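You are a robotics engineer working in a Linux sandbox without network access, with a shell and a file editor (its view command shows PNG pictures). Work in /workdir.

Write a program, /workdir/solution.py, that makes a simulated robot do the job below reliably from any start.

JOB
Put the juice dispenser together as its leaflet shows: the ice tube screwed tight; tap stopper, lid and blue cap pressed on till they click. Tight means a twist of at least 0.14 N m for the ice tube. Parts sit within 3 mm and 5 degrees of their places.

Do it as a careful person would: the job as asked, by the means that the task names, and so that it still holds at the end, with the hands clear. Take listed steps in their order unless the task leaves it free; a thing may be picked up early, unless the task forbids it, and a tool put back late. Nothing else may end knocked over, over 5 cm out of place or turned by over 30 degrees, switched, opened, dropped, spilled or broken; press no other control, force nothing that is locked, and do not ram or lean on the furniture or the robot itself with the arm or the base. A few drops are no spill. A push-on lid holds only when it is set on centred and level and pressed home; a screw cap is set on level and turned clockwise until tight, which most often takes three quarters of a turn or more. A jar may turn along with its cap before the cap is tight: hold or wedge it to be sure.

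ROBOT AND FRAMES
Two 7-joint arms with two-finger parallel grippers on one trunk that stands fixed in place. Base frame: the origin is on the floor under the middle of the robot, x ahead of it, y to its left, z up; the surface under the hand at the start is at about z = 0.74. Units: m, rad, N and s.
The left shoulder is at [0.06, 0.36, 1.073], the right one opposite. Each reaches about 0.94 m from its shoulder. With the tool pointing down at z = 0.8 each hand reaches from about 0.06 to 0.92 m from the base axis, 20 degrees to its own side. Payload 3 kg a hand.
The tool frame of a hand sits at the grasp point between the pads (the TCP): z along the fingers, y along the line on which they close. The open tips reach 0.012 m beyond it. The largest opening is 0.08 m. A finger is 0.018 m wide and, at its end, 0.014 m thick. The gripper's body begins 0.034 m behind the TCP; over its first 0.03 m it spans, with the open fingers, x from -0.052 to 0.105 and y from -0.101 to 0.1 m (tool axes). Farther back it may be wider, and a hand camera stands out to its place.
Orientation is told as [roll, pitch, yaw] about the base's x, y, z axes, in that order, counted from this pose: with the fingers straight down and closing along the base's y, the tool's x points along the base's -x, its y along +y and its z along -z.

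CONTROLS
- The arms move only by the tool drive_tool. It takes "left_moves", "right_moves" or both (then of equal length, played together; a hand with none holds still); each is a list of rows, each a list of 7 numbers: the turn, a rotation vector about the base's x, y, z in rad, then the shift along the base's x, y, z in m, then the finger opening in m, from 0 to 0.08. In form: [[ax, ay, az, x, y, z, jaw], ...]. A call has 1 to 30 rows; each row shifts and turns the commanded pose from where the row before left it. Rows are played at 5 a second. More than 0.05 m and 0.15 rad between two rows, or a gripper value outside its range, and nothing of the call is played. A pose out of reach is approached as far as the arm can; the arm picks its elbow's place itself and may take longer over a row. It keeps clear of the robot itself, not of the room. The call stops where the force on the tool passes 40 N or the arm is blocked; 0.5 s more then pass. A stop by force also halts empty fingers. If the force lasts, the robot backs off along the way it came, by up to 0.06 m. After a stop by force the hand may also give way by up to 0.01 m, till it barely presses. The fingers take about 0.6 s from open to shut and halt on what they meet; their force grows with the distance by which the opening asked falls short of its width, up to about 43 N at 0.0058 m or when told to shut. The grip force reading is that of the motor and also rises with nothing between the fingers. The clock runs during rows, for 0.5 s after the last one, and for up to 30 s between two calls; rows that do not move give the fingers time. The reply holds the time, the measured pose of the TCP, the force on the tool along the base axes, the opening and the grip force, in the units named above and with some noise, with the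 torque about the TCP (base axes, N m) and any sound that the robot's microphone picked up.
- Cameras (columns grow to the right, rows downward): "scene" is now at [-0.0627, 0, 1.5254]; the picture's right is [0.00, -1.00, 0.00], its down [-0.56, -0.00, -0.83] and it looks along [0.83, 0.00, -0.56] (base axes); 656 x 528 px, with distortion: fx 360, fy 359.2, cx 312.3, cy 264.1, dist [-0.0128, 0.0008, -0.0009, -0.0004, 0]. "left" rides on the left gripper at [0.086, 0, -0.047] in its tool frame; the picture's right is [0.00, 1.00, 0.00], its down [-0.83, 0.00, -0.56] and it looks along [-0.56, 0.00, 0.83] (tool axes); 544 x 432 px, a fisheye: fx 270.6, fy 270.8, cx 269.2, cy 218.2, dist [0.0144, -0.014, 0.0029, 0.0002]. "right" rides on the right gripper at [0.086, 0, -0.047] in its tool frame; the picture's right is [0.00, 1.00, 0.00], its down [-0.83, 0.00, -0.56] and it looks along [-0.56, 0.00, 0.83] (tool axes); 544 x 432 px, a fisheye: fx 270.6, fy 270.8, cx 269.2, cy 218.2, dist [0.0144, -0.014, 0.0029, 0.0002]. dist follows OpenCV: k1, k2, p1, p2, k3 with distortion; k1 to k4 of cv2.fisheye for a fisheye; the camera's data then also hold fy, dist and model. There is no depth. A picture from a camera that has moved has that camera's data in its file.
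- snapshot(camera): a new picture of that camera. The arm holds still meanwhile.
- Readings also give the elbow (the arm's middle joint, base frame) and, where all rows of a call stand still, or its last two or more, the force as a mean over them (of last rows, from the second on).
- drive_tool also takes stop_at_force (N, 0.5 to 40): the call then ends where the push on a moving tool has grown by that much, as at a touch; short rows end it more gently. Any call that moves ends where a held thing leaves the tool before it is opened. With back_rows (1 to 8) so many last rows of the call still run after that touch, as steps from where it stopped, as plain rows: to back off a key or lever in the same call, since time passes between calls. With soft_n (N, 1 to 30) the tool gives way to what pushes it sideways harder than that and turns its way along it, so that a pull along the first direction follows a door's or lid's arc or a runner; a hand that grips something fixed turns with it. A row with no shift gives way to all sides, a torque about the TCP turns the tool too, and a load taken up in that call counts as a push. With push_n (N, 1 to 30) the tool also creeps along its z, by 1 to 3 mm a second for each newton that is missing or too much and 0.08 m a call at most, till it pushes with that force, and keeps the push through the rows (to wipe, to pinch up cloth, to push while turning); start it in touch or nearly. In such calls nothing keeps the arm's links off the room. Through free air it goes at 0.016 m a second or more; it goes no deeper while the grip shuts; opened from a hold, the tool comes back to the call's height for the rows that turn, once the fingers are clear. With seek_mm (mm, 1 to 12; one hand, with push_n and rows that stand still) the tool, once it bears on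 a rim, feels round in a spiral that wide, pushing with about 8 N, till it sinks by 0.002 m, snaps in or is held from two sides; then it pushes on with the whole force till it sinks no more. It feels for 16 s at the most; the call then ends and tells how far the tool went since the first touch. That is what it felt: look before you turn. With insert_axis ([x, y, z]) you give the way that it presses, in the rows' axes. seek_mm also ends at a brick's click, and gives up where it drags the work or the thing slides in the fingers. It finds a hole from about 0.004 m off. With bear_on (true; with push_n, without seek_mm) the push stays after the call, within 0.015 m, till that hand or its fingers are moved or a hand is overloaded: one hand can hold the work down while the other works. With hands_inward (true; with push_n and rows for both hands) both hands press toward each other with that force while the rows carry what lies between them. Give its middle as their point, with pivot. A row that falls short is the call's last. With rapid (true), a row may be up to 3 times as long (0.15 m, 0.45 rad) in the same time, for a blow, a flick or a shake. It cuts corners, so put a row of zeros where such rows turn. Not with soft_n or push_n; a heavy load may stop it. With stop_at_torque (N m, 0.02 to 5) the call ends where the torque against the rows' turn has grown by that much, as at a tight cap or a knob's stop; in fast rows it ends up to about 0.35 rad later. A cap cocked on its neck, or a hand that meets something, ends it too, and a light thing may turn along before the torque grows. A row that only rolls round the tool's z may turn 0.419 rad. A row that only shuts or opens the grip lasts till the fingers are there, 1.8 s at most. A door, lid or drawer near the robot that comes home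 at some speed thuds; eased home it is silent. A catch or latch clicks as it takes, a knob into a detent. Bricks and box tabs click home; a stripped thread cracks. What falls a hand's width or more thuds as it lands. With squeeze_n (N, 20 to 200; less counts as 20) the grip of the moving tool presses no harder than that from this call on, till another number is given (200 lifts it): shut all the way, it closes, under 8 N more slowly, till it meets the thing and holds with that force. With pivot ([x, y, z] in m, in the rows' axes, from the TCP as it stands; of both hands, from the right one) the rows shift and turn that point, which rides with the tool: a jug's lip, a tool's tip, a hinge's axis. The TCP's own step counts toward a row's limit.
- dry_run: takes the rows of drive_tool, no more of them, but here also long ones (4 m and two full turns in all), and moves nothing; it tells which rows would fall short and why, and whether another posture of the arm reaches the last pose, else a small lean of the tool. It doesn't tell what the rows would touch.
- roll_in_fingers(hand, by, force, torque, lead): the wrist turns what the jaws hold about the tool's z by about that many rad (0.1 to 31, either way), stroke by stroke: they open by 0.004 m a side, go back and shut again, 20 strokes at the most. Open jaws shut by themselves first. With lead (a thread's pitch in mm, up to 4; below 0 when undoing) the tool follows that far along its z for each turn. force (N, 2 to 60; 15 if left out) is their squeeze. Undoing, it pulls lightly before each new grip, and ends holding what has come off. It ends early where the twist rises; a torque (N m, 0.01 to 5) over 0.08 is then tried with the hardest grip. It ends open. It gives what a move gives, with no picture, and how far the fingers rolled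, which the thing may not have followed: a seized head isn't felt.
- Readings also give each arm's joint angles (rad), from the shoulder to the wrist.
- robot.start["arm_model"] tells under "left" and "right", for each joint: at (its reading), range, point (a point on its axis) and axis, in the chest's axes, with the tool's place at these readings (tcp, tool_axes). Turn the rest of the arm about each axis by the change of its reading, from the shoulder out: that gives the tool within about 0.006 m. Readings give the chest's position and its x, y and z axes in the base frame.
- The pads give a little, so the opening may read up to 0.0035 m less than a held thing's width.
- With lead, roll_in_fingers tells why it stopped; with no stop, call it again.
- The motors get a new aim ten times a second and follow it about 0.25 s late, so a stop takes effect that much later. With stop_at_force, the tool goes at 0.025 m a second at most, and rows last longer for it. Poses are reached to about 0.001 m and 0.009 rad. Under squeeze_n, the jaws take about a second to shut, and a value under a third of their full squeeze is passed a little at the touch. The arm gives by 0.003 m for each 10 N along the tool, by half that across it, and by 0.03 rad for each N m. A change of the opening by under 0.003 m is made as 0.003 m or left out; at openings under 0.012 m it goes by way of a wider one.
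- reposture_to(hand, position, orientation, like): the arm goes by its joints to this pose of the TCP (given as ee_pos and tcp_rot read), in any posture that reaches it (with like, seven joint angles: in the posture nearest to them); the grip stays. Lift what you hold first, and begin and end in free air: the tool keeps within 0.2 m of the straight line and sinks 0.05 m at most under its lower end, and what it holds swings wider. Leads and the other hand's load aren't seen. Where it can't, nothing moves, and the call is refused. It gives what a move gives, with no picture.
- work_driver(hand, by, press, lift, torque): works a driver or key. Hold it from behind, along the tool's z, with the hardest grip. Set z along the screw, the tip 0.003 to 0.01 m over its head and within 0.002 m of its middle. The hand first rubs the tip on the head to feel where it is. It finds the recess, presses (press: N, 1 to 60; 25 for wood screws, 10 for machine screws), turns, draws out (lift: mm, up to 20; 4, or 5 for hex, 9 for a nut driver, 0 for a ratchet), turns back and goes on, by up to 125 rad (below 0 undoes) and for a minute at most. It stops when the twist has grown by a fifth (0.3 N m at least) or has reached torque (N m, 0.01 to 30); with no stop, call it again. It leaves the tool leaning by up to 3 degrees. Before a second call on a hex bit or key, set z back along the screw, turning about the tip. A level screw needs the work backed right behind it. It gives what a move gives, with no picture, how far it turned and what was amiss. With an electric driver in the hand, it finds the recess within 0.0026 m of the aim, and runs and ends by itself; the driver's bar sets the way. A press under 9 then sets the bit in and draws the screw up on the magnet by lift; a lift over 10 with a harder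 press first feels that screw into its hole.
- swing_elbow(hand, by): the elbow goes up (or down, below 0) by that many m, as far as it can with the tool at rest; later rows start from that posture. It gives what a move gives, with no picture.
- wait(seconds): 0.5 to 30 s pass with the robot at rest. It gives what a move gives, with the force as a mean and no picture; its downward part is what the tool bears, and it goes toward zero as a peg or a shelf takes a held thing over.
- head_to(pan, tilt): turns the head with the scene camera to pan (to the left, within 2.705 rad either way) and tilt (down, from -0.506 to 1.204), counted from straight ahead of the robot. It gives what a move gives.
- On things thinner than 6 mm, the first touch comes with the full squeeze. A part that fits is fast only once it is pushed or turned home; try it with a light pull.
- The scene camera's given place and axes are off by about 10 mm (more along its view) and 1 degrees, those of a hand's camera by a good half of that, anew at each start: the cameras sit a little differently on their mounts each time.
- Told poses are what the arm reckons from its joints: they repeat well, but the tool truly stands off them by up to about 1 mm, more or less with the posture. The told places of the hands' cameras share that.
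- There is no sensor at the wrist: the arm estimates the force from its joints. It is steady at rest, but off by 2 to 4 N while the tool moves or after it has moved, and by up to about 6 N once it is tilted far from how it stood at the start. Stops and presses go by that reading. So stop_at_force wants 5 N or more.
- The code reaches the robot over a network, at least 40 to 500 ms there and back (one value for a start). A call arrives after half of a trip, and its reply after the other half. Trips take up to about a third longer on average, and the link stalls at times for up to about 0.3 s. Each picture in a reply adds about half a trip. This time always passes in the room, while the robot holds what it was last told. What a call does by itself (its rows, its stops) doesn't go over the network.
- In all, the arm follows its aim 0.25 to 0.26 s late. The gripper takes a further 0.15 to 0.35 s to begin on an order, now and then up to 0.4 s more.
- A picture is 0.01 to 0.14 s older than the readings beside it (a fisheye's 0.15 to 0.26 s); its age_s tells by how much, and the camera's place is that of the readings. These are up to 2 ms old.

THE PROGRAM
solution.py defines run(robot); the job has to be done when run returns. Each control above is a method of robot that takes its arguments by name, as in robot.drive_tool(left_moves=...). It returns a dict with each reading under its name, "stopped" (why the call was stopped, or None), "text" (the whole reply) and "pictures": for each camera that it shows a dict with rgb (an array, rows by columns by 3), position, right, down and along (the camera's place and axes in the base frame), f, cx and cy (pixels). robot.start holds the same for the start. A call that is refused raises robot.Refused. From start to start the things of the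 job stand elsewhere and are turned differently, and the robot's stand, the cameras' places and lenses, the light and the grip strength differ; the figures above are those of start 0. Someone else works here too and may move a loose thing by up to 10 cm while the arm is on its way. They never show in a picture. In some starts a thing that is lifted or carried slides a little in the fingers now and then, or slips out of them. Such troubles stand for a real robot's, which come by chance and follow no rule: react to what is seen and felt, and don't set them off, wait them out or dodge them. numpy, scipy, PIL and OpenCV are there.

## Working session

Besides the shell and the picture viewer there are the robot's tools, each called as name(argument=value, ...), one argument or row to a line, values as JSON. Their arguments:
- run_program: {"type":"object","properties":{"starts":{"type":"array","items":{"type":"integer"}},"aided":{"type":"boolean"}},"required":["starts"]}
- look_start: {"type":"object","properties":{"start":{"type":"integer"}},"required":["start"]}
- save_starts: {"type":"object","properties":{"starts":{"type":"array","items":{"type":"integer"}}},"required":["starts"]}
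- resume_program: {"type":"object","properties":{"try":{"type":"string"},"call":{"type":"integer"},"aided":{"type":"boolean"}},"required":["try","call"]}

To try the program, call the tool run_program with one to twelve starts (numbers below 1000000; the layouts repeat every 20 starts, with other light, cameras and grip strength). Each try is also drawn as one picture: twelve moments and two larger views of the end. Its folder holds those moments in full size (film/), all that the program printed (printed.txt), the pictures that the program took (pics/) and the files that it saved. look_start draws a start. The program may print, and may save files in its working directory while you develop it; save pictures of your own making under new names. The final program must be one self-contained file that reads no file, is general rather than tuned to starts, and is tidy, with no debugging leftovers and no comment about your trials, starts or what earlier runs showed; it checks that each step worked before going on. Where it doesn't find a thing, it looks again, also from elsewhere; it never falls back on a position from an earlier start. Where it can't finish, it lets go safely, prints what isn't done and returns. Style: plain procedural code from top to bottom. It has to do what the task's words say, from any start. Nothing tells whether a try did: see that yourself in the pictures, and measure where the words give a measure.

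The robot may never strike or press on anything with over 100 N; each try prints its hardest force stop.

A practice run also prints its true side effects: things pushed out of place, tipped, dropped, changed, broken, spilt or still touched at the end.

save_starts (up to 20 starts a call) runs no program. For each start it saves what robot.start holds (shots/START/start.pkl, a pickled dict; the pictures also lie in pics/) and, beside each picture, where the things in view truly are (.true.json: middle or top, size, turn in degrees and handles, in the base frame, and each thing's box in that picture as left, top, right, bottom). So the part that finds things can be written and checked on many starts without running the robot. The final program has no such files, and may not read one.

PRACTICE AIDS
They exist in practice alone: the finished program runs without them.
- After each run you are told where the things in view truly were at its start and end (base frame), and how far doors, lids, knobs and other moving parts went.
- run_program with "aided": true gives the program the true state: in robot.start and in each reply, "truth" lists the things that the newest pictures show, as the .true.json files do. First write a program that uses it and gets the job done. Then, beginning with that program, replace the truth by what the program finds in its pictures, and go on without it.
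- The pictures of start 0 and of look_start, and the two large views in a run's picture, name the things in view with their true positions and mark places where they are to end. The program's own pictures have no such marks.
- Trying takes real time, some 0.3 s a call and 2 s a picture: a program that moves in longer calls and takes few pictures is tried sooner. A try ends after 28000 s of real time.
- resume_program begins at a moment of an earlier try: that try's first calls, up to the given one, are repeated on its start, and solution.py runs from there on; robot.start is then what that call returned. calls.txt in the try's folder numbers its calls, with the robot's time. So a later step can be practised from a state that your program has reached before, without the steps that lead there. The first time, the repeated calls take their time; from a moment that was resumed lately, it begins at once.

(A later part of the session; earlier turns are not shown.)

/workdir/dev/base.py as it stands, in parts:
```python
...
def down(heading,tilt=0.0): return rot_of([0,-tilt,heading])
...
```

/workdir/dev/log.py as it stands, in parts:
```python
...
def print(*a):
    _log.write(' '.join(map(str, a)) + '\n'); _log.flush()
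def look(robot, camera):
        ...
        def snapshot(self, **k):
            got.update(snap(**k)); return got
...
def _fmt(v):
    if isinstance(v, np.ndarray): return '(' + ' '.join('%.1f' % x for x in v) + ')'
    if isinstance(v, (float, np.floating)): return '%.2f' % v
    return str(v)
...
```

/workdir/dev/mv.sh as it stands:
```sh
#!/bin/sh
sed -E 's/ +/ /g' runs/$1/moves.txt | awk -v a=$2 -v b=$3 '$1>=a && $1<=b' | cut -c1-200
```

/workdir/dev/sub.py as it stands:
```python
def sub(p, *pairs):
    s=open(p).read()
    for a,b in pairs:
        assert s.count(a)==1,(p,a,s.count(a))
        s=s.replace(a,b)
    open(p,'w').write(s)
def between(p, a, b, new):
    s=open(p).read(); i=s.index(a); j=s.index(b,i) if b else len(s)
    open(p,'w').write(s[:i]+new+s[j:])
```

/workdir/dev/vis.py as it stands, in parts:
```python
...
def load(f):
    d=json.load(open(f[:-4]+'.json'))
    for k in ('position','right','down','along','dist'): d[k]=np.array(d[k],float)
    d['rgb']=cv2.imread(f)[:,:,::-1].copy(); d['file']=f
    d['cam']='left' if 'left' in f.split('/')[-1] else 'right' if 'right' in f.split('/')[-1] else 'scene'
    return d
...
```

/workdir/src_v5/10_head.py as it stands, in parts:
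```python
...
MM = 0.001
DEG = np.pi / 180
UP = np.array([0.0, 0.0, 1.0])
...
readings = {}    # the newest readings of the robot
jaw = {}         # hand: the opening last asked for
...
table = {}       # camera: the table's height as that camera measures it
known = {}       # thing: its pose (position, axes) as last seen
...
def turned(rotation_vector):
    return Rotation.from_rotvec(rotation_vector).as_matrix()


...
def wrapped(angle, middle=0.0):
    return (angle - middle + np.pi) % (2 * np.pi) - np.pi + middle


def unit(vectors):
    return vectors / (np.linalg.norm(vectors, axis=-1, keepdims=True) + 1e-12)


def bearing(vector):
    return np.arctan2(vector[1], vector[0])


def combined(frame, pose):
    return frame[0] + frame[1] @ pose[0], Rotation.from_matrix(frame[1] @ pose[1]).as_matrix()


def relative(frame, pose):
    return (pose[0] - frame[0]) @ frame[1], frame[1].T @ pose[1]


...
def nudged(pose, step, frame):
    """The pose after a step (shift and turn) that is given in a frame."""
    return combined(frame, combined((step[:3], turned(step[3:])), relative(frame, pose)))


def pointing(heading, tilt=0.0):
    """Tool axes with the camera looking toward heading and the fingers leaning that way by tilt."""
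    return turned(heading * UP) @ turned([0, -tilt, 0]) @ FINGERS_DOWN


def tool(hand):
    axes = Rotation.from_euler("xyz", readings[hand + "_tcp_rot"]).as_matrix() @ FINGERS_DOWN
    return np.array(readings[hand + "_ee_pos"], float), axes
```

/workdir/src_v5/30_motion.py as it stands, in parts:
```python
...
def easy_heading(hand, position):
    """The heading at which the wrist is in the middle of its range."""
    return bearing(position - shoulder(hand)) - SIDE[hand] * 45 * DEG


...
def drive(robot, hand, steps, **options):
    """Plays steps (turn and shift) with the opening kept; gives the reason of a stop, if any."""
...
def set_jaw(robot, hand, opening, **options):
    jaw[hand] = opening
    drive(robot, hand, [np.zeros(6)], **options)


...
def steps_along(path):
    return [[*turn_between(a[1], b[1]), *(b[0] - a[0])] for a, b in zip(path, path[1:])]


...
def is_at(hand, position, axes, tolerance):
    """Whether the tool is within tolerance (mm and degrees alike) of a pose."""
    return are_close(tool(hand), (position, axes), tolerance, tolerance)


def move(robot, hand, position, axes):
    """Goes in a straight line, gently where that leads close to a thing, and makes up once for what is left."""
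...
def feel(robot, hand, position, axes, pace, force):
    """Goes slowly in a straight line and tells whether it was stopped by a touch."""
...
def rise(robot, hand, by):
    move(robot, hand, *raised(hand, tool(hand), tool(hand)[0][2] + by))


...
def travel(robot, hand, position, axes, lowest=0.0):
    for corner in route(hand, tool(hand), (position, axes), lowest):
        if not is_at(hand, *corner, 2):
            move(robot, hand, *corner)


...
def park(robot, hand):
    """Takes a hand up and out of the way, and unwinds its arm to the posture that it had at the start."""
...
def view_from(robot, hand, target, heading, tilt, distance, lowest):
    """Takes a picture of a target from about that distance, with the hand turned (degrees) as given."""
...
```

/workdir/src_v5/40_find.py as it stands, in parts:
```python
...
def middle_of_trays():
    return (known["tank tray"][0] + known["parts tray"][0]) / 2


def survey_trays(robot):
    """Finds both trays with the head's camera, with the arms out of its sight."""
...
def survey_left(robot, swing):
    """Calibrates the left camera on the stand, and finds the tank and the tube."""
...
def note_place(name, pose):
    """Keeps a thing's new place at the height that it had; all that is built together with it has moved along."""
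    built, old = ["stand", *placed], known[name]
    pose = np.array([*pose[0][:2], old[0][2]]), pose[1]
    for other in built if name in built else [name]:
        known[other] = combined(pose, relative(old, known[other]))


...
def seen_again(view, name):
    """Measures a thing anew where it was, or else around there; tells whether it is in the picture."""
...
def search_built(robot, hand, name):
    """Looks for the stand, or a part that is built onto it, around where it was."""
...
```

resume_program(
  try="038_start1001",
  call=50,
  aided=true,
)

```text
start 1001: the program ran to its end; ended at 102 s after 1 calls; force stops 1, the hardest at 40 N; side effects: jd stand is still touched; picture: runs/044_start1001/film.png
truly, at the start (base frame, m): dispenser stand middle [0.493, 0.116, 0.808], turned 63.0 degrees; drip cup middle [0.406, -0.119, 0.754], turned -89.0 degrees; drip grid middle [0.41, -0.213, 0.773], turned -89.0 degrees; dispenser tank middle [0.497, 0.427, 0.811], turned -81.0 degrees; tap stopper middle [0.478, -0.177, 0.759], turned -89.0 degrees; ice tube middle [0.578, 0.318, 0.828], turned -81.0 degrees; dispenser lid middle [0.564, -0.132, 0.759], turned -89.0 degrees; ice tube cap middle [0.53, -0.256, 0.753], turned -89.0 degrees; dispenser leaflet middle [0.783, 0.066, 0.873], turned -89.0 degrees; dispenser parts tray middle [0.498, -0.181, 0.754], turned -89.0 degrees; dispenser tank tray middle [0.482, 0.384, 0.747], turned -81.0 degrees; ripe mango bottle middle [0.585, -0.56, 0.814], turned -40.0 degrees
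truly, at the end (base frame, m): dispenser stand middle [0.501, 0.094, 0.808], turned 60.0 degrees; drip cup middle [0.406, -0.119, 0.754], turned -89.0 degrees; drip grid middle [0.41, -0.213, 0.773], turned -89.0 degrees; dispenser tank middle [0.497, 0.427, 0.811], turned -81.0 degrees; tap stopper middle [0.478, -0.177, 0.759], turned -89.0 degrees; ice tube middle [0.578, 0.318, 0.828], turned -81.0 degrees; dispenser lid middle [0.564, -0.132, 0.759], turned -89.0 degrees; ice tube cap middle [0.53, -0.256, 0.753], turned -89.0 degrees; dispenser leaflet middle [0.783, 0.066, 0.873], turned -89.0 degrees; dispenser parts tray middle [0.498, -0.181, 0.754], turned -89.0 degrees; dispenser tank tray middle [0.482, 0.384, 0.747], turned -81.0 degrees; ripe mango bottle middle [0.585, -0.56, 0.814], turned -40.0 degrees; green mango bottle middle [0.585, -0.645, 0.814], turned -15.0 degrees
left_ee_pos: [0.5202, 0.0838, 0.8831]
left_tcp_rot: [-0.002, -0.002, -0.543]
left_wrist_force: [-0.5, 0.0, -1.5]
left_moment: [0.03, -0.22, 0.21]
left_opening: 0.0287
left_grip_force: 33.4
left_joint angles: [0.12, 0.283, 0.412, 2.269, -0.188, 0.618, 0.131]
left_elbow: [0.2161, 0.308, 1.355]
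stops so far: 1, the hardest at 40 N
stopped in row 17 (left hand): the force on the tool passed its limit at 40 N (the readings are from after the stop); the commanded pose is now the measured one
dispenser stand [0.501, 0.094, 0.808] 60.0 0
```

```bash
cd /workdir; grep -n "^def swing_stand" -A48 src/50_job.py | head -70; cat dev/sub.py; grep -n "SPARE_GRIPS = " -B3 -A10 src/*.py | head -30
```

```text
4:def swing_stand(robot, middle, goal, turn):
5-    """Lifts the gripped stand a little, shifts its middle to the goal, turns it there and sets it down."""
6-    hand = "left"
7-    start, stand = tool(hand), known["stand"]
8-    lifted = [(start[0] + share * 12 * MM * UP, start[1]) for share in (0, 0.33, 0.67, 1, 1)]
9-    shifted = [(lifted[-1][0] + share * (goal - middle), start[1]) for share in np.linspace(0, 1, 9)]
10-    swung = [nudged(shifted[-1], np.array([0, 0, 0, 0, 0, angle]), (goal, np.eye(3)))
11-             for angle in np.linspace(0, turn, 2 + int(abs(turn) / 0.09))]
12-    if not drive(robot, hand, steps_along(lifted + shifted + swung)):
13-        feel(robot, hand, swung[-1][0] - 12 * MM * UP, swung[-1][1], 3 * MM, 10)
14-    position, axes = combined(tool(hand), relative(start, stand))
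15-    note_place("stand", (position, turned(bearing(axes[:, 0]) * UP)))
16-
17-
18-def turn_stand(robot):
19-    """Sets the stand between the trays with its tap side toward the robot, where both hands can work at it."""
20-    hand, wanted = "left", -160 * DEG
21-    for _ in range(6):
22-        position, axes = known["stand"]
23-        facing, middle, gap = bearing(axes[:, 0]), position + 35 * MM * axes[:, 0], middle_of_trays()
24-        goal = np.array([max(np.clip(middle[0], 0.47, 0.62), gap[0] - 0.055), gap[1], middle[2]])
25-        turn = wrapped(wanted - facing)
26-        if abs(turn + 5 * DEG) < 20 * DEG and np.linalg.norm(goal - middle) < 0.05:
27-            return
28-        easy = easy_heading(hand, middle)
29-        heading = min(facing + np.pi * np.arange(-3, 4), key=lambda angle: abs(angle + turn / 2 - easy))
30-        fork = np.array([67, 0, 130]) * MM, pointing(heading - facing)
31-        planned = combined(known["stand"], fork)
32-        park(robot, "right")
33-        jaw[hand] = 0.05
34-        travel(robot, hand, planned[0] + 0.09 * UP, planned[1])
35-        if not seen_again(look(robot, hand), "stand"):
36-            search_built(robot, hand, "stand")
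37-        grasp = combined(known["stand"], fork)
38-        if not is_at(hand, grasp[0] + 0.09 * UP, grasp[1], 6):
39-            continue
40-        move(robot, hand, grasp[0] + 0.03 * UP, grasp[1])
41-        if not feel(robot, hand, *grasp, 5 * MM, 8):
42-            set_jaw(robot, hand, 0, squeeze_n=200)
43-        if abs(readings[hand + "_opening"] - 29 * MM) < 3 * MM:
44-            swing_stand(robot, middle, goal, turn)
45-        set_jaw(robot, hand, 0.05)
46-        rise(robot, hand, 0.06)
47-        if not seen_again(view_from(robot, hand, known["stand"][0] + 0.08 * UP, 0, 0, 0.25, 0.95), "stand"):
48-            search_built(robot, hand, "stand")
49-    raise RuntimeError("the stand could not be turned")
50-
51-
52-def grasp_at(name, pose, heading, tilt, tips):
def sub(p, *pairs):
    s=open(p).read()
    for a,b in pairs:
        assert s.count(a)==1,(p,a,s.count(a))
        s=s.replace(a,b)
    open(p,'w').write(s)
def between(p, a, b, new):
    s=open(p).read(); i=s.index(a); j=s.index(b,i) if b else len(s)
    open(p,'w').write(s[:i]+new+s[j:])
src/10_head.py-84-}
src/10_head.py-85-# How a hand takes a part that has fallen over: (radius, height, width, least lean, most lean), with the lean
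src/10_head.py-86-# of the fingers counted from the part's axis, so that 180 is from its underside.
src/10_head.py:87:SPARE_GRIPS = {"cup": (0, 10, 57, 155, 180), "grid": (0, 9, 57, 155, 180), "tank": (59.7, 122, 3.5, 0, 50),
src/10_head.py-88-               "stopper": (0, 3, 13.5, 155, 180), "tube": (0, 144, 39.5, 0, 90), "lid": (54.5, -4.5, 5.3, 145, 180),
src/10_head.py-89-               "cap": (0, 9, 49, 155, 180)}
src/10_head.py-90-# The left tool's place and orientation as it passes a part to the right one, and postures with the elbows kept in.
src/10_head.py-91-OFFER_AT, OFFER_TURN = [0.52, 0.0, 1.18], [-90 * DEG, -45 * DEG, 0.0]
src/10_head.py-92-PASSING = {"left": [0.33, -0.07, 0.04, 2.27, 1.8, 1.27, -1.45], "right": [0.28, -0.35, 0.0, 2.4, 1.55, 0.9, 0.3]}
src/10_head.py-93-TALL = ("tank", "tube")
src/10_head.py-94-PRESSED = ("stopper", "lid", "cap")
src/10_head.py-95-TO_WALL = 0.28  # from the middle of the tank's tray
src/10_head.py-96-TIGHT = 0.35  # N m asked of the wrist, well over the 0.14 that the ice tube needs
src/10_head.py-97-
```

```bash
cd /workdir; python3 - <<'EOF'
exec(open('dev/sub.py').read())
sub('src/10_head.py', ('TALL = ("tank", "tube")\n', '''# Grips on the stand, as (place, turn of the tool against the stand, width): the tap's fork, and the rim across from it.
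FORK, REAR_RIM = ((67, 0, 130), 0, 29), ((-60, 0, 120), 90, 3.5)
TALL = ("tank", "tube")
'''))
between('src/50_job.py', 'def swing_stand', 'def grasp_at', '''def swing_stand(robot, middle, shift, turn):
    """Tips the gripped end of the stand up, draws the stand along, turns it about its middle and lets it down."""
    hand = "left"
    start, stand = tool(hand), known["stand"]
    lifted = [(start[0] + share * 12 * MM * UP, start[1]) for share in (0, 0.33, 0.67, 1, 1)]
    shifted = [(lifted[-1][0] + share * shift, start[1]) for share in np.linspace(0, 1, 9)]
    swung = [nudged(shifted[-1], np.array([0, 0, 0, 0, 0, angle]), (middle + shift, np.eye(3)))
             for angle in np.linspace(0, turn, 2 + int(abs(turn) / 0.09))]
    if not drive(robot, hand, steps_along(lifted + shifted + swung), stop_at_force=20):
        position, axes = swung[-1]
        onward = unit((position - middle - shift) * [1, 1, 0])
        feel(robot, hand, position + 12 * MM * (1.2 * onward - UP), axes, 4 * MM, 20)
    position, axes = combined(tool(hand), relative(start, stand))
    note_place("stand", (position, turned(bearing(axes[:, 0]) * UP)))


def move_stand(robot, middle, grip, shift, turn):
    """Measures the stand from close and, unless it has moved, shifts and turns it by a grip and measures it anew."""
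    hand, (place, across, width) = "left", grip
    facing, easy = bearing(known["stand"][1][:, 0]), easy_heading(hand, middle)
    heading = min(across * DEG + np.pi * np.arange(-3, 4), key=lambda angle: abs(facing + angle + turn / 2 - easy))
    grasp = np.array(place) * MM, pointing(heading)
    position, axes = combined(known["stand"], grasp)
    park(robot, "right")
    jaw[hand] = 0.05
    travel(robot, hand, position + 0.09 * UP, axes)
    if not seen_again(look(robot, hand), "stand"):
        search_built(robot, hand, "stand")
    position, axes = combined(known["stand"], grasp)
    if not is_at(hand, position + 0.09 * UP, axes, 6):
        return
    move(robot, hand, position + 0.03 * UP, axes)
    if not feel(robot, hand, position, axes, 5 * MM, 8):
        set_jaw(robot, hand, 0, squeeze_n=200)
    if abs(readings[hand + "_opening"] / MM - width) < min(3, width / 2):
        swing_stand(robot, middle, shift, turn)
    set_jaw(robot, hand, 0.05)
    rise(robot, hand, 0.06)
    if not seen_again(view_from(robot, hand, known["stand"][0] + 0.08 * UP, 0, 0, 0.25, 0.95), "stand"):
        search_built(robot, hand, "stand")


def turn_stand(robot):
    """Sets the stand between the trays with its tap side toward the robot, where both hands can work at it.

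    It is always drawn by the end that leads: pushed along with one end up, it would wedge on the table.
    """
    for _ in range(8):
        position, ahead = known["stand"][0], known["stand"][1][:, 0]
        middle, gap = position + 35 * MM * ahead, middle_of_trays()
        shift = np.array([max(np.clip(middle[0], 0.48, 0.62), gap[0] - 0.05), gap[1], middle[2]]) - middle
        turn, backward = wrapped(-160 * DEG - bearing(ahead)), max(-shift @ ahead, 0)
        if abs(turn + 5 * DEG) < 20 * DEG and np.linalg.norm(shift) < 0.05:
            return
        if backward > 0.03:
            move_stand(robot, middle, REAR_RIM, shift, 0)
        else:
            move_stand(robot, middle, FORK, shift + backward * ahead, turn)
    raise RuntimeError("the stand could not be turned")


''')
EOF
cat > dev/lab5.py <<'EOF'


def _stand(robot, tag):
    for cam in ('scene', 'left'):
        t = {e['name']: e for e in robot.snapshot(camera=cam).get('truth') or []}
        if 'dispenser stand' in t:
            e = t['dispenser stand']
            print('LAB', tag, _fmt(np.array(e['centre']) / MM), 'yaw', e['yaw'], 'tilt', e['tilt'], 'open %.1f' % (readings['left_opening'] / MM), 'grip', readings['left_grip_force'], 'F', readings['left_wrist_force'])
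            return

_swing = swing_stand
def swing_stand(robot, middle, shift, turn):
    _stand(robot, 'gripped shift%s turn %.0f' % (_fmt(shift / MM), turn / DEG))
    _swing(robot, middle, shift, turn)
    _stand(robot, '   down')

def assemble(robot):
    survey_trays(robot)
    survey_left(robot, 0)
    turn_stand(robot)
    for dx, dy, turn in PLAN:
        print('LAB --- displace', dx, dy, turn)
        position, ahead = known['stand'][0], known['stand'][1][:, 0]
        middle = position + 35 * MM * ahead
        shift = np.array([dx, dy, 0]) * MM
        move_stand(robot, middle, FORK if shift @ ahead > 0 else REAR_RIM, shift, turn * DEG)
        print('LAB --- put back')
        turn_stand(robot)
        _stand(robot, 'final')
EOF
( cat src/*.py dev/log.py; echo "PLAN = [(-70,0,0),(-60,35,0),(-50,0,60)]"; cat dev/lab5.py ) > solution.py; python3 -m py_compile solution.py
```

```text
(no output)
```

run_program(
  starts=[1001,1006],
  aided=true,
)

```text
start 1001: the program ran to its end; ended at 299 s after 161 calls; force stops 0; side effects: none; picture: runs/045_start1001/film.png
truly, at the start (base frame, m): dispenser stand middle [0.493, 0.116, 0.808], turned 63.0 degrees; drip cup middle [0.406, -0.119, 0.754], turned -89.0 degrees; drip grid middle [0.41, -0.213, 0.773], turned -89.0 degrees; dispenser tank middle [0.497, 0.427, 0.811], turned -81.0 degrees; tap stopper middle [0.478, -0.177, 0.759], turned -89.0 degrees; ice tube middle [0.578, 0.318, 0.828], turned -81.0 degrees; dispenser lid middle [0.564, -0.132, 0.759], turned -89.0 degrees; ice tube cap middle [0.53, -0.256, 0.753], turned -89.0 degrees; dispenser leaflet middle [0.783, 0.066, 0.873], turned -89.0 degrees; dispenser parts tray middle [0.498, -0.181, 0.754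], turned -89.0 degrees; dispenser tank tray middle [0.482, 0.384, 0.747], turned -81.0 degrees; ripe mango bottle middle [0.585, -0.56, 0.814], turned -40.0 degrees
truly, at the end (base frame, m): dispenser stand middle [0.401, 0.101, 0.808], turned -69.0 degrees; drip cup middle [0.406, -0.119, 0.754], turned -89.0 degrees; drip grid middle [0.41, -0.213, 0.773], turned -89.0 degrees; dispenser tank middle [0.497, 0.427, 0.811], turned -81.0 degrees; tap stopper middle [0.478, -0.177, 0.759], turned -89.0 degrees; ice tube middle [0.578, 0.318, 0.828], turned -81.0 degrees; dispenser lid middle [0.564, -0.132, 0.759], turned -89.0 degrees; ice tube cap middle [0.53, -0.256, 0.753], turned -89.0 degrees; dispenser tank tray middle [0.482, 0.384, 0.747], turned -81.0 degrees; ripe mango bottle middle [0.585, -0.56, 0.814], turned -40.0 degrees; green mango bottle middle [0.585, -0.645, 0.814], turned -15.0 degrees; dispenser parts tray middle [0.498, -0.181, 0.754], turned -89.0 degrees
LAB gripped shift(0.0 -13.6 0.0) turn -132 (493.0 116.0 809.0) yaw 63.0 tilt 0 open 29.0 grip 34.0 F [-2.0, 0.9, -1.9]
LAB    down (481.0 101.0 809.0) yaw -65.0 tilt 0 open 29.7 grip 33.9 F [3.6, 6.2, -0.3]
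LAB --- displace -70 0 0
LAB gripped shift(-70.0 0.0 0.0) turn 0 (480.0 101.0 809.0) yaw -65.0 tilt 0 open 29.0 grip 34.0 F [-1.6, 4.1, 1.3]
LAB    down (400.0 96.0 809.0) yaw -66.0 tilt 0 open 29.0 grip 33.8 F [0.6, 2.2, -4.6]
LAB --- put back
Trouble: the stand could not be turned
Not done: cup, grid, tank, stopper, tube, lid, cap.

start 1006: the program ran to its end; ended at 202 s after 127 calls; force stops 0; side effects: none; picture: runs/045_start1006/film.png
truly, at the start (base frame, m): dispenser stand middle [0.438, 0.098, 0.808], turned -109.0 degrees; drip cup middle [0.405, -0.097, 0.754], turned -90.0 degrees; drip grid middle [0.406, -0.192, 0.773], turned -90.0 degrees; dispenser tank middle [0.519, 0.394, 0.811], turned -93.0 degrees; tap stopper middle [0.474, -0.158, 0.759], turned -90.0 degrees; ice tube middle [0.575, 0.271, 0.828], turned -93.0 degrees; dispenser lid middle [0.562, -0.115, 0.759], turned -90.0 degrees; ice tube cap middle [0.524, -0.238, 0.753], turned -90.0 degrees; dispenser tank tray middle [0.495, 0.355, 0.747], turned -93.0 degrees; dispenser parts tray middle [0.494, -0.163, 0.754], turned -90.0 degrees; dispenser leaflet middle [0.774, 0.058, 0.873], turned -90.0 degrees; ripe mango bottle middle [0.585, -0.56, 0.814], turned -40.0 degrees
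truly, at the end (base frame, m): dispenser stand middle [0.441, 0.099, 0.808], turned -110.0 degrees; drip cup middle [0.405, -0.097, 0.754], turned -90.0 degrees; drip grid middle [0.406, -0.192, 0.773], turned -90.0 degrees; dispenser tank middle [0.519, 0.394, 0.811], turned -93.0 degrees; tap stopper middle [0.474, -0.158, 0.759], turned -90.0 degrees; ice tube middle [0.575, 0.271, 0.828], turned -93.0 degrees; dispenser lid middle [0.562, -0.115, 0.759], turned -90.0 degrees; ice tube cap middle [0.524, -0.238, 0.753], turned -90.0 degrees; ripe mango bottle middle [0.585, -0.56, 0.814], turned -40.0 degrees; dispenser tank tray middle [0.495, 0.355, 0.747], turned -93.0 degrees; green mango bottle middle [0.585, -0.645, 0.814], turned -15.0 degrees; dispenser parts tray middle [0.494, -0.163, 0.754], turned -90.0 degrees
Trouble: the stand could not be turned
Not done: cup, grid, tank, stopper, tube, lid, cap.
```

```bash
cd /workdir; for r in $(ls -d runs/045*); do echo $r; grep "LAB\|<call\|Trouble\|Error" $r/trace.txt | cut -c1-150; done
```

```text
runs/045_start1001
LAB gripped shift(0.0 -13.6 0.0) turn -132 (493.0 116.0 809.0) yaw 63.0 tilt 0 open 29.0 grip 34.0 F [-2.0, 0.9, -1.9]
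LAB    down (481.0 101.0 809.0) yaw -65.0 tilt 0 open 29.7 grip 33.9 F [3.6, 6.2, -0.3]
LAB --- displace -70 0 0
LAB gripped shift(-70.0 0.0 0.0) turn 0 (480.0 101.0 809.0) yaw -65.0 tilt 0 open 29.0 grip 34.0 F [-1.6, 4.1, 1.3]
LAB    down (400.0 96.0 809.0) yaw -66.0 tilt 0 open 29.0 grip 33.8 F [0.6, 2.2, -4.6]
LAB --- put back
Trouble: the stand could not be turned
runs/045_start1006
Trouble: the stand could not be turned
```

```bash
cd /workdir; sh dev/mv.sh 045_start1006 27 52 | cut -c1-150; python3 - <<'EOF'
import pickle,cv2,numpy as np,glob
vs=sorted(glob.glob('runs/045_start1006/view*.pkl'))[7:9]
ims=[cv2.imdecode(pickle.load(open(v,'rb'))['png'],1) for v in vs]
cv2.imwrite('dev/a.png',np.hstack(ims))
EOF
```

```text
28 drive l t=45.5 (527.8 68.2 950.5) rot(0.0 0.0 -108.9) open 50.0 grip 0 F(0.2 1.0 0.1) M[-0.11 0.06 -0.17] q[-0.53 0.38 1.12 2.17 -0.45 0.85 -1.03] 
31 drive l t=48.5 (527.0 67.3 890.3) rot(-0.1 0.0 -108.8) open 50.0 grip 0 F(0.3 1.0 0.8) M[-0.16 0.24 0. ] q[-0.4 0.49 0.96 2.18 -0.6 0.76 -0.93] {}
32 drive l t=50.5 (528.4 68.5 860.3) rot(-0.1 0.0 -108.8) open 50.0 grip 0 F(-0.4 1.1 -0.4) M[-0.03 0.03 0.02] q[-0.34 0.55 0.89 2.18 -0.66 0.71 -0.89
33 drive l t=51.8 (527.7 68.7 860.5) rot(-0.2 0.0 -108.8) open 6.5 grip 39 F(-1.9 1.7 0.0) M[ 0.01 0.11 -0.07] q[-0.34 0.55 0.89 2.18 -0.66 0.71 -0.89
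34 drive l t=53.2 (527.8 68.7 860.5) rot(-0.2 0.0 -108.8) open 49.6 grip 0 F(0.6 0.9 -0.6) M[ 0.01 0.08 -0.06] q[-0.34 0.55 0.89 2.18 -0.66 0.71 -0.89
35 drive l t=54.4 (528.1 68.8 920.1) rot(-0.2 0.0 -108.8) open 49.6 grip 0 F(1.5 1.6 0.2) M[-0.18 0.13 0.12] q[-0.47 0.44 1.04 2.18 -0.53 0.81 -0.98] 
36 drive l t=55.3 (528.6 69.4 950.0) rot(-0.2 -0.1 -108.7) open 49.6 grip 0 F(1.7 1.1 0.0) M[-0.03 -0.09 -0.1 ] q[-0.53 0.38 1.12 2.17 -0.45 0.86 -1.0
37 drive l t=59.1 (415.2 86.6 980.4) rot(0.0 -0.1 -0.1) open 49.6 grip 0 F(0.3 0.7 0.2) M[ 0.07 -0.03 0.04] q[-0.49 -0.39 1.14 2.5 0.46 0.87 0.31] {}
40 drive l t=64.4 (527.7 67.4 950.5) rot(-0.1 0.3 -109.9) open 49.6 grip 0 F(-0.1 0.5 0.5) M[ 0. -0.06 -0.05] q[-0.54 0.39 1.13 2.17 -0.48 0.86 -1.03]
43 drive l t=67.4 (528.7 67.5 890.1) rot(-0.1 -0.2 -109.7) open 49.6 grip 0 F(0.1 0.3 -0.3) M[ 0.06 -0.09 0.12] q[-0.41 0.5 0.98 2.18 -0.61 0.76 -0.94
44 drive l t=69.5 (528.9 68.0 859.9) rot(0.4 0.0 -109.7) open 49.6 grip 0 F(0.6 0.2 -0.7) M[ 0.09 0.12 -0.08] q[-0.35 0.56 0.9 2.18 -0.69 0.71 -0.89] 
45 drive l t=70.8 (527.6 68.2 859.9) rot(0.2 0.0 -109.6) open 6.5 grip 40 F(-4.1 2.3 1.8) M[-0.02 0.16 -0.01] q[-0.35 0.56 0.9 2.18 -0.68 0.71 -0.89] 
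46 drive l t=73.2 (527.7 68.2 859.9) rot(0.1 0.0 -109.5) open 49.6 grip 0 F(0.1 0.3 0.8) M[-0.02 0.07 -0.05] q[-0.35 0.56 0.9 2.18 -0.68 0.71 -0.89] {
47 drive l t=74.3 (528.5 68.4 919.0) rot(0.2 0.0 -109.6) open 49.6 grip 0 F(0.1 1.1 0.4) M[-0.16 -0.11 -0.22] q[-0.46 0.44 1.04 2.18 -0.53 0.8 -0.99] 
48 drive l t=75.2 (529.2 67.8 950.5) rot(0.2 0.0 -109.6) open 49.6 grip 0 F(1.4 2.1 -0.8) M[-0.11 0.08 -0.09] q[-0.52 0.37 1.11 2.17 -0.45 0.85 -1.04]
49 drive l t=78.8 (417.5 89.5 980.7) rot(0.0 -0.1 0.1) open 49.6 grip 0 F(0.3 0.0 0.0) M[-0.08 -0.11 -0.05] q[-0.5 -0.39 1.14 2.5 0.47 0.87 0.3 ] {}
52 drive l t=84.1 (528.8 67.6 950.6) rot(-0.4 0.3 -109.8) open 49.6 grip 0 F(-1.2 1.5 -0.2) M[-0.12 -0.11 -0.05] q[-0.52 0.39 1.12 2.16 -0.46 0.87 -1.
```

View /workdir/dev/a.png

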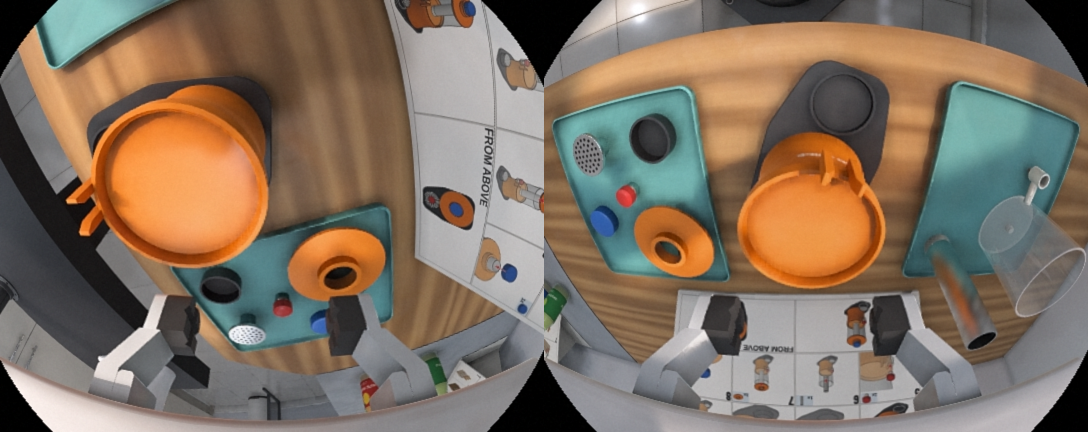

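```bash
cd /workdir; sed -i 's/((-60, 0, 120), 90, 3.5)/((-59, 0, 120), 90, 6.5)/' src/10_head.py; python3 - <<'EOF'
exec(open('dev/sub.py').read())
sub('src/50_job.py', ('''/ MM - width) < min(3, width / 2):
        swing_stand''', '''/ MM - width) < 3:
        swing_stand'''))
EOF
( cat src/*.py dev/log.py; echo "PLAN = [(-70,0,0),(-60,35,0),(-50,0,60)]"; cat dev/lab5.py ) > solution.py; python3 -m py_compile solution.py
```

```text
(no output)
```

run_program(
  starts=[1001,1006,1003,1009],
  aided=true,
)

```text
start 1001: the program ran to its end; ended at 270 s after 144 calls; force stops 0; side effects: none; picture: runs/046_start1001/film.png
truly, at the start (base frame, m): dispenser stand middle [0.493, 0.116, 0.808], turned 63.0 degrees; drip cup middle [0.406, -0.119, 0.754], turned -89.0 degrees; drip grid middle [0.41, -0.213, 0.773], turned -89.0 degrees; dispenser tank middle [0.497, 0.427, 0.811], turned -81.0 degrees; tap stopper middle [0.478, -0.177, 0.759], turned -89.0 degrees; ice tube middle [0.578, 0.318, 0.828], turned -81.0 degrees; dispenser lid middle [0.564, -0.132, 0.759], turned -89.0 degrees; ice tube cap middle [0.53, -0.256, 0.753], turned -89.0 degrees; dispenser leaflet middle [0.783, 0.066, 0.873], turned -89.0 degrees; dispenser parts tray middle [0.498, -0.181, 0.754], turned -89.0 degrees; dispenser tank tray middle [0.482, 0.384, 0.747], turned -81.0 degrees; ripe mango bottle middle [0.585, -0.56, 0.814], turned -40.0 degrees
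truly, at the end (base frame, m): dispenser stand middle [0.465, 0.099, 0.808], turned -67.0 degrees; drip cup middle [0.406, -0.119, 0.754], turned -89.0 degrees; drip grid middle [0.41, -0.213, 0.773], turned -89.0 degrees; dispenser tank middle [0.497, 0.427, 0.811], turned -81.0 degrees; tap stopper middle [0.478, -0.177, 0.759], turned -89.0 degrees; ice tube middle [0.578, 0.318, 0.828], turned -81.0 degrees; dispenser lid middle [0.564, -0.132, 0.759], turned -89.0 degrees; ice tube cap middle [0.53, -0.256, 0.753], turned -89.0 degrees; dispenser tank tray middle [0.482, 0.384, 0.747], turned -81.0 degrees; ripe mango bottle middle [0.585, -0.56, 0.814], turned -40.0 degrees; green mango bottle middle [0.585, -0.645, 0.814], turned -15.0 degrees; dispenser parts tray middle [0.498, -0.181, 0.754], turned -89.0 degrees
 29.4 grip 33.6 F [1.3, 5.8, 0.6]
LAB --- put back
LAB gripped shift(22.1 33.0 0.0) turn 0 (457.0 71.0 808.0) yaw -13.0 tilt 0 open 6.3 grip 33.9 F [-0.2, -0.9, -1.0]
LAB    down (481.0 116.0 808.0) yaw -14.0 tilt 0 open 6.3 grip 33.7 F [-3.2, -4.7, -3.4]
LAB gripped shift(0.0 -12.9 0.0) turn -57 (482.0 115.0 809.0) yaw -14.0 tilt 0 open 29.0 grip 33.6 F [-3.2, 0.2, 3.0]
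LAB    down (467.0 99.0 809.0) yaw -67.0 tilt 0 open 29.4 grip 34.5 F [-3.8, 4.2, -0.9]
LAB final (465.0 99.0 808.0) yaw -67.0 tilt 0 open 50.2 grip 0.1 F [-1.7, -1.0, -3.8]
Not done: cup, grid, tank, stopper, tube, lid, cap.

start 1006: the program ran to its end; ended at 263 s after 166 calls; force stops 0; side effects: none; picture: runs/046_start1006/film.png
truly, at the start (base frame, m): dispenser stand middle [0.438, 0.098, 0.808], turned -109.0 degrees; drip cup middle [0.405, -0.097, 0.754], turned -90.0 degrees; drip grid middle [0.406, -0.192, 0.773], turned -90.0 degrees; dispenser tank middle [0.519, 0.394, 0.811], turned -93.0 degrees; tap stopper middle [0.474, -0.158, 0.759], turned -90.0 degrees; ice tube middle [0.575, 0.271, 0.828], turned -93.0 degrees; dispenser lid middle [0.562, -0.115, 0.759], turned -90.0 degrees; ice tube cap middle [0.524, -0.238, 0.753], turned -90.0 degrees; dispenser tank tray middle [0.495, 0.355, 0.747], turned -93.0 degrees; dispenser parts tray middle [0.494, -0.163, 0.754], turned -90.0 degrees; dispenser leaflet middle [0.774, 0.058, 0.873], turned -90.0 degrees; ripe mango bottle middle [0.585, -0.56, 0.814], turned -40.0 degrees
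truly, at the end (base frame, m): dispenser stand middle [0.461, 0.093, 0.808], turned -68.0 degrees; drip cup middle [0.405, -0.097, 0.754], turned -90.0 degrees; drip grid middle [0.406, -0.192, 0.773], turned -90.0 degrees; dispenser tank middle [0.519, 0.394, 0.811], turned -93.0 degrees; tap stopper middle [0.474, -0.158, 0.759], turned -90.0 degrees; ice tube middle [0.575, 0.271, 0.828], turned -93.0 degrees; dispenser lid middle [0.562, -0.115, 0.759], turned -90.0 degrees; ice tube cap middle [0.524, -0.238, 0.753], turned -90.0 degrees; ripe mango bottle middle [0.585, -0.56, 0.814], turned -40.0 degrees; dispenser tank tray middle [0.495, 0.355, 0.747], turned -93.0 degrees; green mango bottle middle [0.585, -0.645, 0.814], turned -15.0 degrees; dispenser parts tray middle [0.494, -0.163, 0.754], turned -90.0 degrees
 0.0, 0.2]
LAB --- displace -50 0 60
LAB gripped shift(-50.0 0.0 0.0) turn 60 (490.0 119.0 809.0) yaw -77.0 tilt 0 open 29.2 grip 38.9 F [-2.2, 1.3, 1.9]
LAB    down (438.0 109.0 809.0) yaw -18.0 tilt 0 open 29.2 grip 39.7 F [2.2, 9.1, 6.9]
LAB --- put back
LAB gripped shift(39.0 -12.4 0.0) turn -52 (438.0 108.0 809.0) yaw -18.0 tilt 0 open 28.9 grip 38.7 F [0.5, -0.5, -0.2]
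LAB    down (463.0 93.0 809.0) yaw -68.0 tilt 1 open 29.2 grip 39.1 F [-0.6, 5.1, 1.8]
LAB final (461.0 93.0 808.0) yaw -68.0 tilt 0 open 50.0 grip 0.1 F [0.7, 0.1, 1.2]
Not done: cup, grid, tank, stopper, tube, lid, cap.

start 1003: the program ran to its end; ended at 212 s after 147 calls; force stops 1, the hardest at 40 N; side effects: none; picture: runs/046_start1003/film.png
truly, at the start (base frame, m): dispenser stand middle [0.58, 0.116, 0.808], turned -90.0 degrees; drip cup middle [0.447, -0.052, 0.754], turned -85.0 degrees; drip grid middle [0.457, -0.146, 0.773], turned -85.0 degrees; dispenser tank middle [0.552, 0.469, 0.811], turned -88.0 degrees; tap stopper middle [0.522, -0.106, 0.759], turned -85.0 degrees; ice tube middle [0.618, 0.351, 0.828], turned -88.0 degrees; dispenser lid middle [0.606, -0.055, 0.759], turned -85.0 degrees; ice tube cap middle [0.579, -0.181, 0.753], turned -85.0 degrees; dispenser parts tray middle [0.542, -0.109, 0.754], turned -85.0 degrees; ripe mango bottle middle [0.635, -0.51, 0.814], turned -40.0 degrees; dispenser leaflet middle [0.849, 0.141, 0.873], turned -81.0 degrees; green mango bottle middle [0.795, -0.51, 0.814], turned 10.0 degrees; green mango bottle middle [0.635, -0.595, 0.814], turned -15.0 degrees; dispenser tank tray middle [0.531, 0.428, 0.747], turned -88.0 degrees
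truly, at the end (base frame, m): dispenser stand middle [0.473, 0.156, 0.808], turned -68.0 degrees; drip cup middle [0.447, -0.052, 0.754], turned -85.0 degrees; drip grid middle [0.457, -0.146, 0.773], turned -85.0 degrees; dispenser tank middle [0.552, 0.469, 0.811], turned -88.0 degrees; tap stopper middle [0.522, -0.106, 0.759], turned -85.0 degrees; ice tube middle [0.618, 0.351, 0.828], turned -88.0 degrees; dispenser lid middle [0.606, -0.055, 0.759], turned -85.0 degrees; ice tube cap middle [0.579, -0.181, 0.753], turned -85.0 degrees; ripe mango bottle middle [0.635, -0.51, 0.814], turned -40.0 degrees; dispenser tank tray middle [0.531, 0.428, 0.747], turned -88.0 degrees; green mango bottle middle [0.635, -0.595, 0.814], turned -15.0 degrees
 29.3 grip 38.2 F [4.1, 0.4, -0.8]
LAB --- put back
LAB gripped shift(68.4 22.4 0.0) turn 0 (417.0 136.0 808.0) yaw -14.0 tilt 0 open 6.3 grip 38.6 F [-1.7, 0.4, 0.9]
LAB    down (466.0 172.0 808.0) yaw -19.0 tilt 0 open 0.0 grip 30.6 F [0.5, -1.5, -0.6]
LAB gripped shift(20.0 -14.3 0.0) turn -51 (466.0 172.0 809.0) yaw -19.0 tilt 0 open 29.0 grip 38.6 F [1.6, -2.0, 3.0]
LAB    down (473.0 156.0 809.0) yaw -68.0 tilt 0 open 29.3 grip 39.3 F [0.7, 2.0, -1.6]
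LAB final (473.0 156.0 808.0) yaw -68.0 tilt 0 open 50.3 grip 0.0 F [-1.0, -3.9, 0.3]
Not done: cup, grid, tank, stopper, tube, lid, cap.

start 1009: the program ran to its end; ended at 287 s after 152 calls; force stops 0; side effects: none; picture: runs/046_start1009/film.png
truly, at the start (base frame, m): dispenser stand middle [0.46, 0.165, 0.808], turned 88.0 degrees; drip cup middle [0.41, -0.039, 0.754], turned -94.0 degrees; drip grid middle [0.406, -0.134, 0.773], turned -94.0 degrees; dispenser tank middle [0.501, 0.484, 0.811], turned -86.0 degrees; tap stopper middle [0.476, -0.104, 0.759], turned -94.0 degrees; ice tube middle [0.572, 0.369, 0.828], turned -86.0 degrees; dispenser lid middle [0.566, -0.066, 0.759], turned -94.0 degrees; ice tube cap middle [0.521, -0.187, 0.753], turned -94.0 degrees; ripe mango bottle middle [0.585, -0.51, 0.814], turned -40.0 degrees; dispenser leaflet middle [0.797, 0.166, 0.873], turned -94.0 degrees; green mango bottle middle [0.745, -0.51, 0.814], turned 10.0 degrees; dispenser parts tray middle [0.495, -0.11, 0.754], turned -94.0 degrees; green mango bottle middle [0.585, -0.595, 0.814], turned -15.0 degrees; dispenser tank tray middle [0.482, 0.443, 0.747], turned -86.0 degrees; mango milk bottle middle [0.745, -0.595, 0.814], turned 35.0 degrees
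truly, at the end (base frame, m): dispenser stand middle [0.463, 0.153, 0.808], turned -69.0 degrees; drip cup middle [0.41, -0.039, 0.754], turned -94.0 degrees; drip grid middle [0.406, -0.134, 0.773], turned -94.0 degrees; dispenser tank middle [0.501, 0.484, 0.811], turned -86.0 degrees; tap stopper middle [0.476, -0.104, 0.759], turned -94.0 degrees; ice tube middle [0.572, 0.369, 0.828], turned -86.0 degrees; dispenser lid middle [0.566, -0.066, 0.759], turned -94.0 degrees; ice tube cap middle [0.521, -0.187, 0.753], turned -94.0 degrees; ripe mango bottle middle [0.585, -0.51, 0.814], turned -40.0 degrees; dispenser tank tray middle [0.482, 0.443, 0.747], turned -86.0 degrees; green mango bottle middle [0.585, -0.595, 0.814], turned -15.0 degrees; mango milk bottle middle [0.585, -0.68, 0.814], turned 60.0 degrees
1, 0.8]
LAB --- displace -50 0 60
LAB gripped shift(-50.0 0.0 0.0) turn 60 (482.0 181.0 809.0) yaw -70.0 tilt 0 open 29.0 grip 44.7 F [-6.0, 2.1, 2.5]
LAB    down (434.0 168.0 809.0) yaw -12.0 tilt 0 open 29.2 grip 45.0 F [2.5, -0.2, 5.7]
LAB --- put back
LAB gripped shift(42.5 -8.1 0.0) turn -59 (435.0 165.0 809.0) yaw -11.0 tilt 0 open 29.0 grip 45.2 F [1.1, -5.6, 0.9]
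LAB    down (463.0 153.0 809.0) yaw -69.0 tilt 0 open 29.2 grip 45.4 F [0.2, 2.5, -1.1]
LAB final (463.0 153.0 808.0) yaw -69.0 tilt 0 open 50.0 grip 0.0 F [-0.8, -0.6, 2.0]
Not done: cup, grid, tank, stopper, tube, lid, cap.
```

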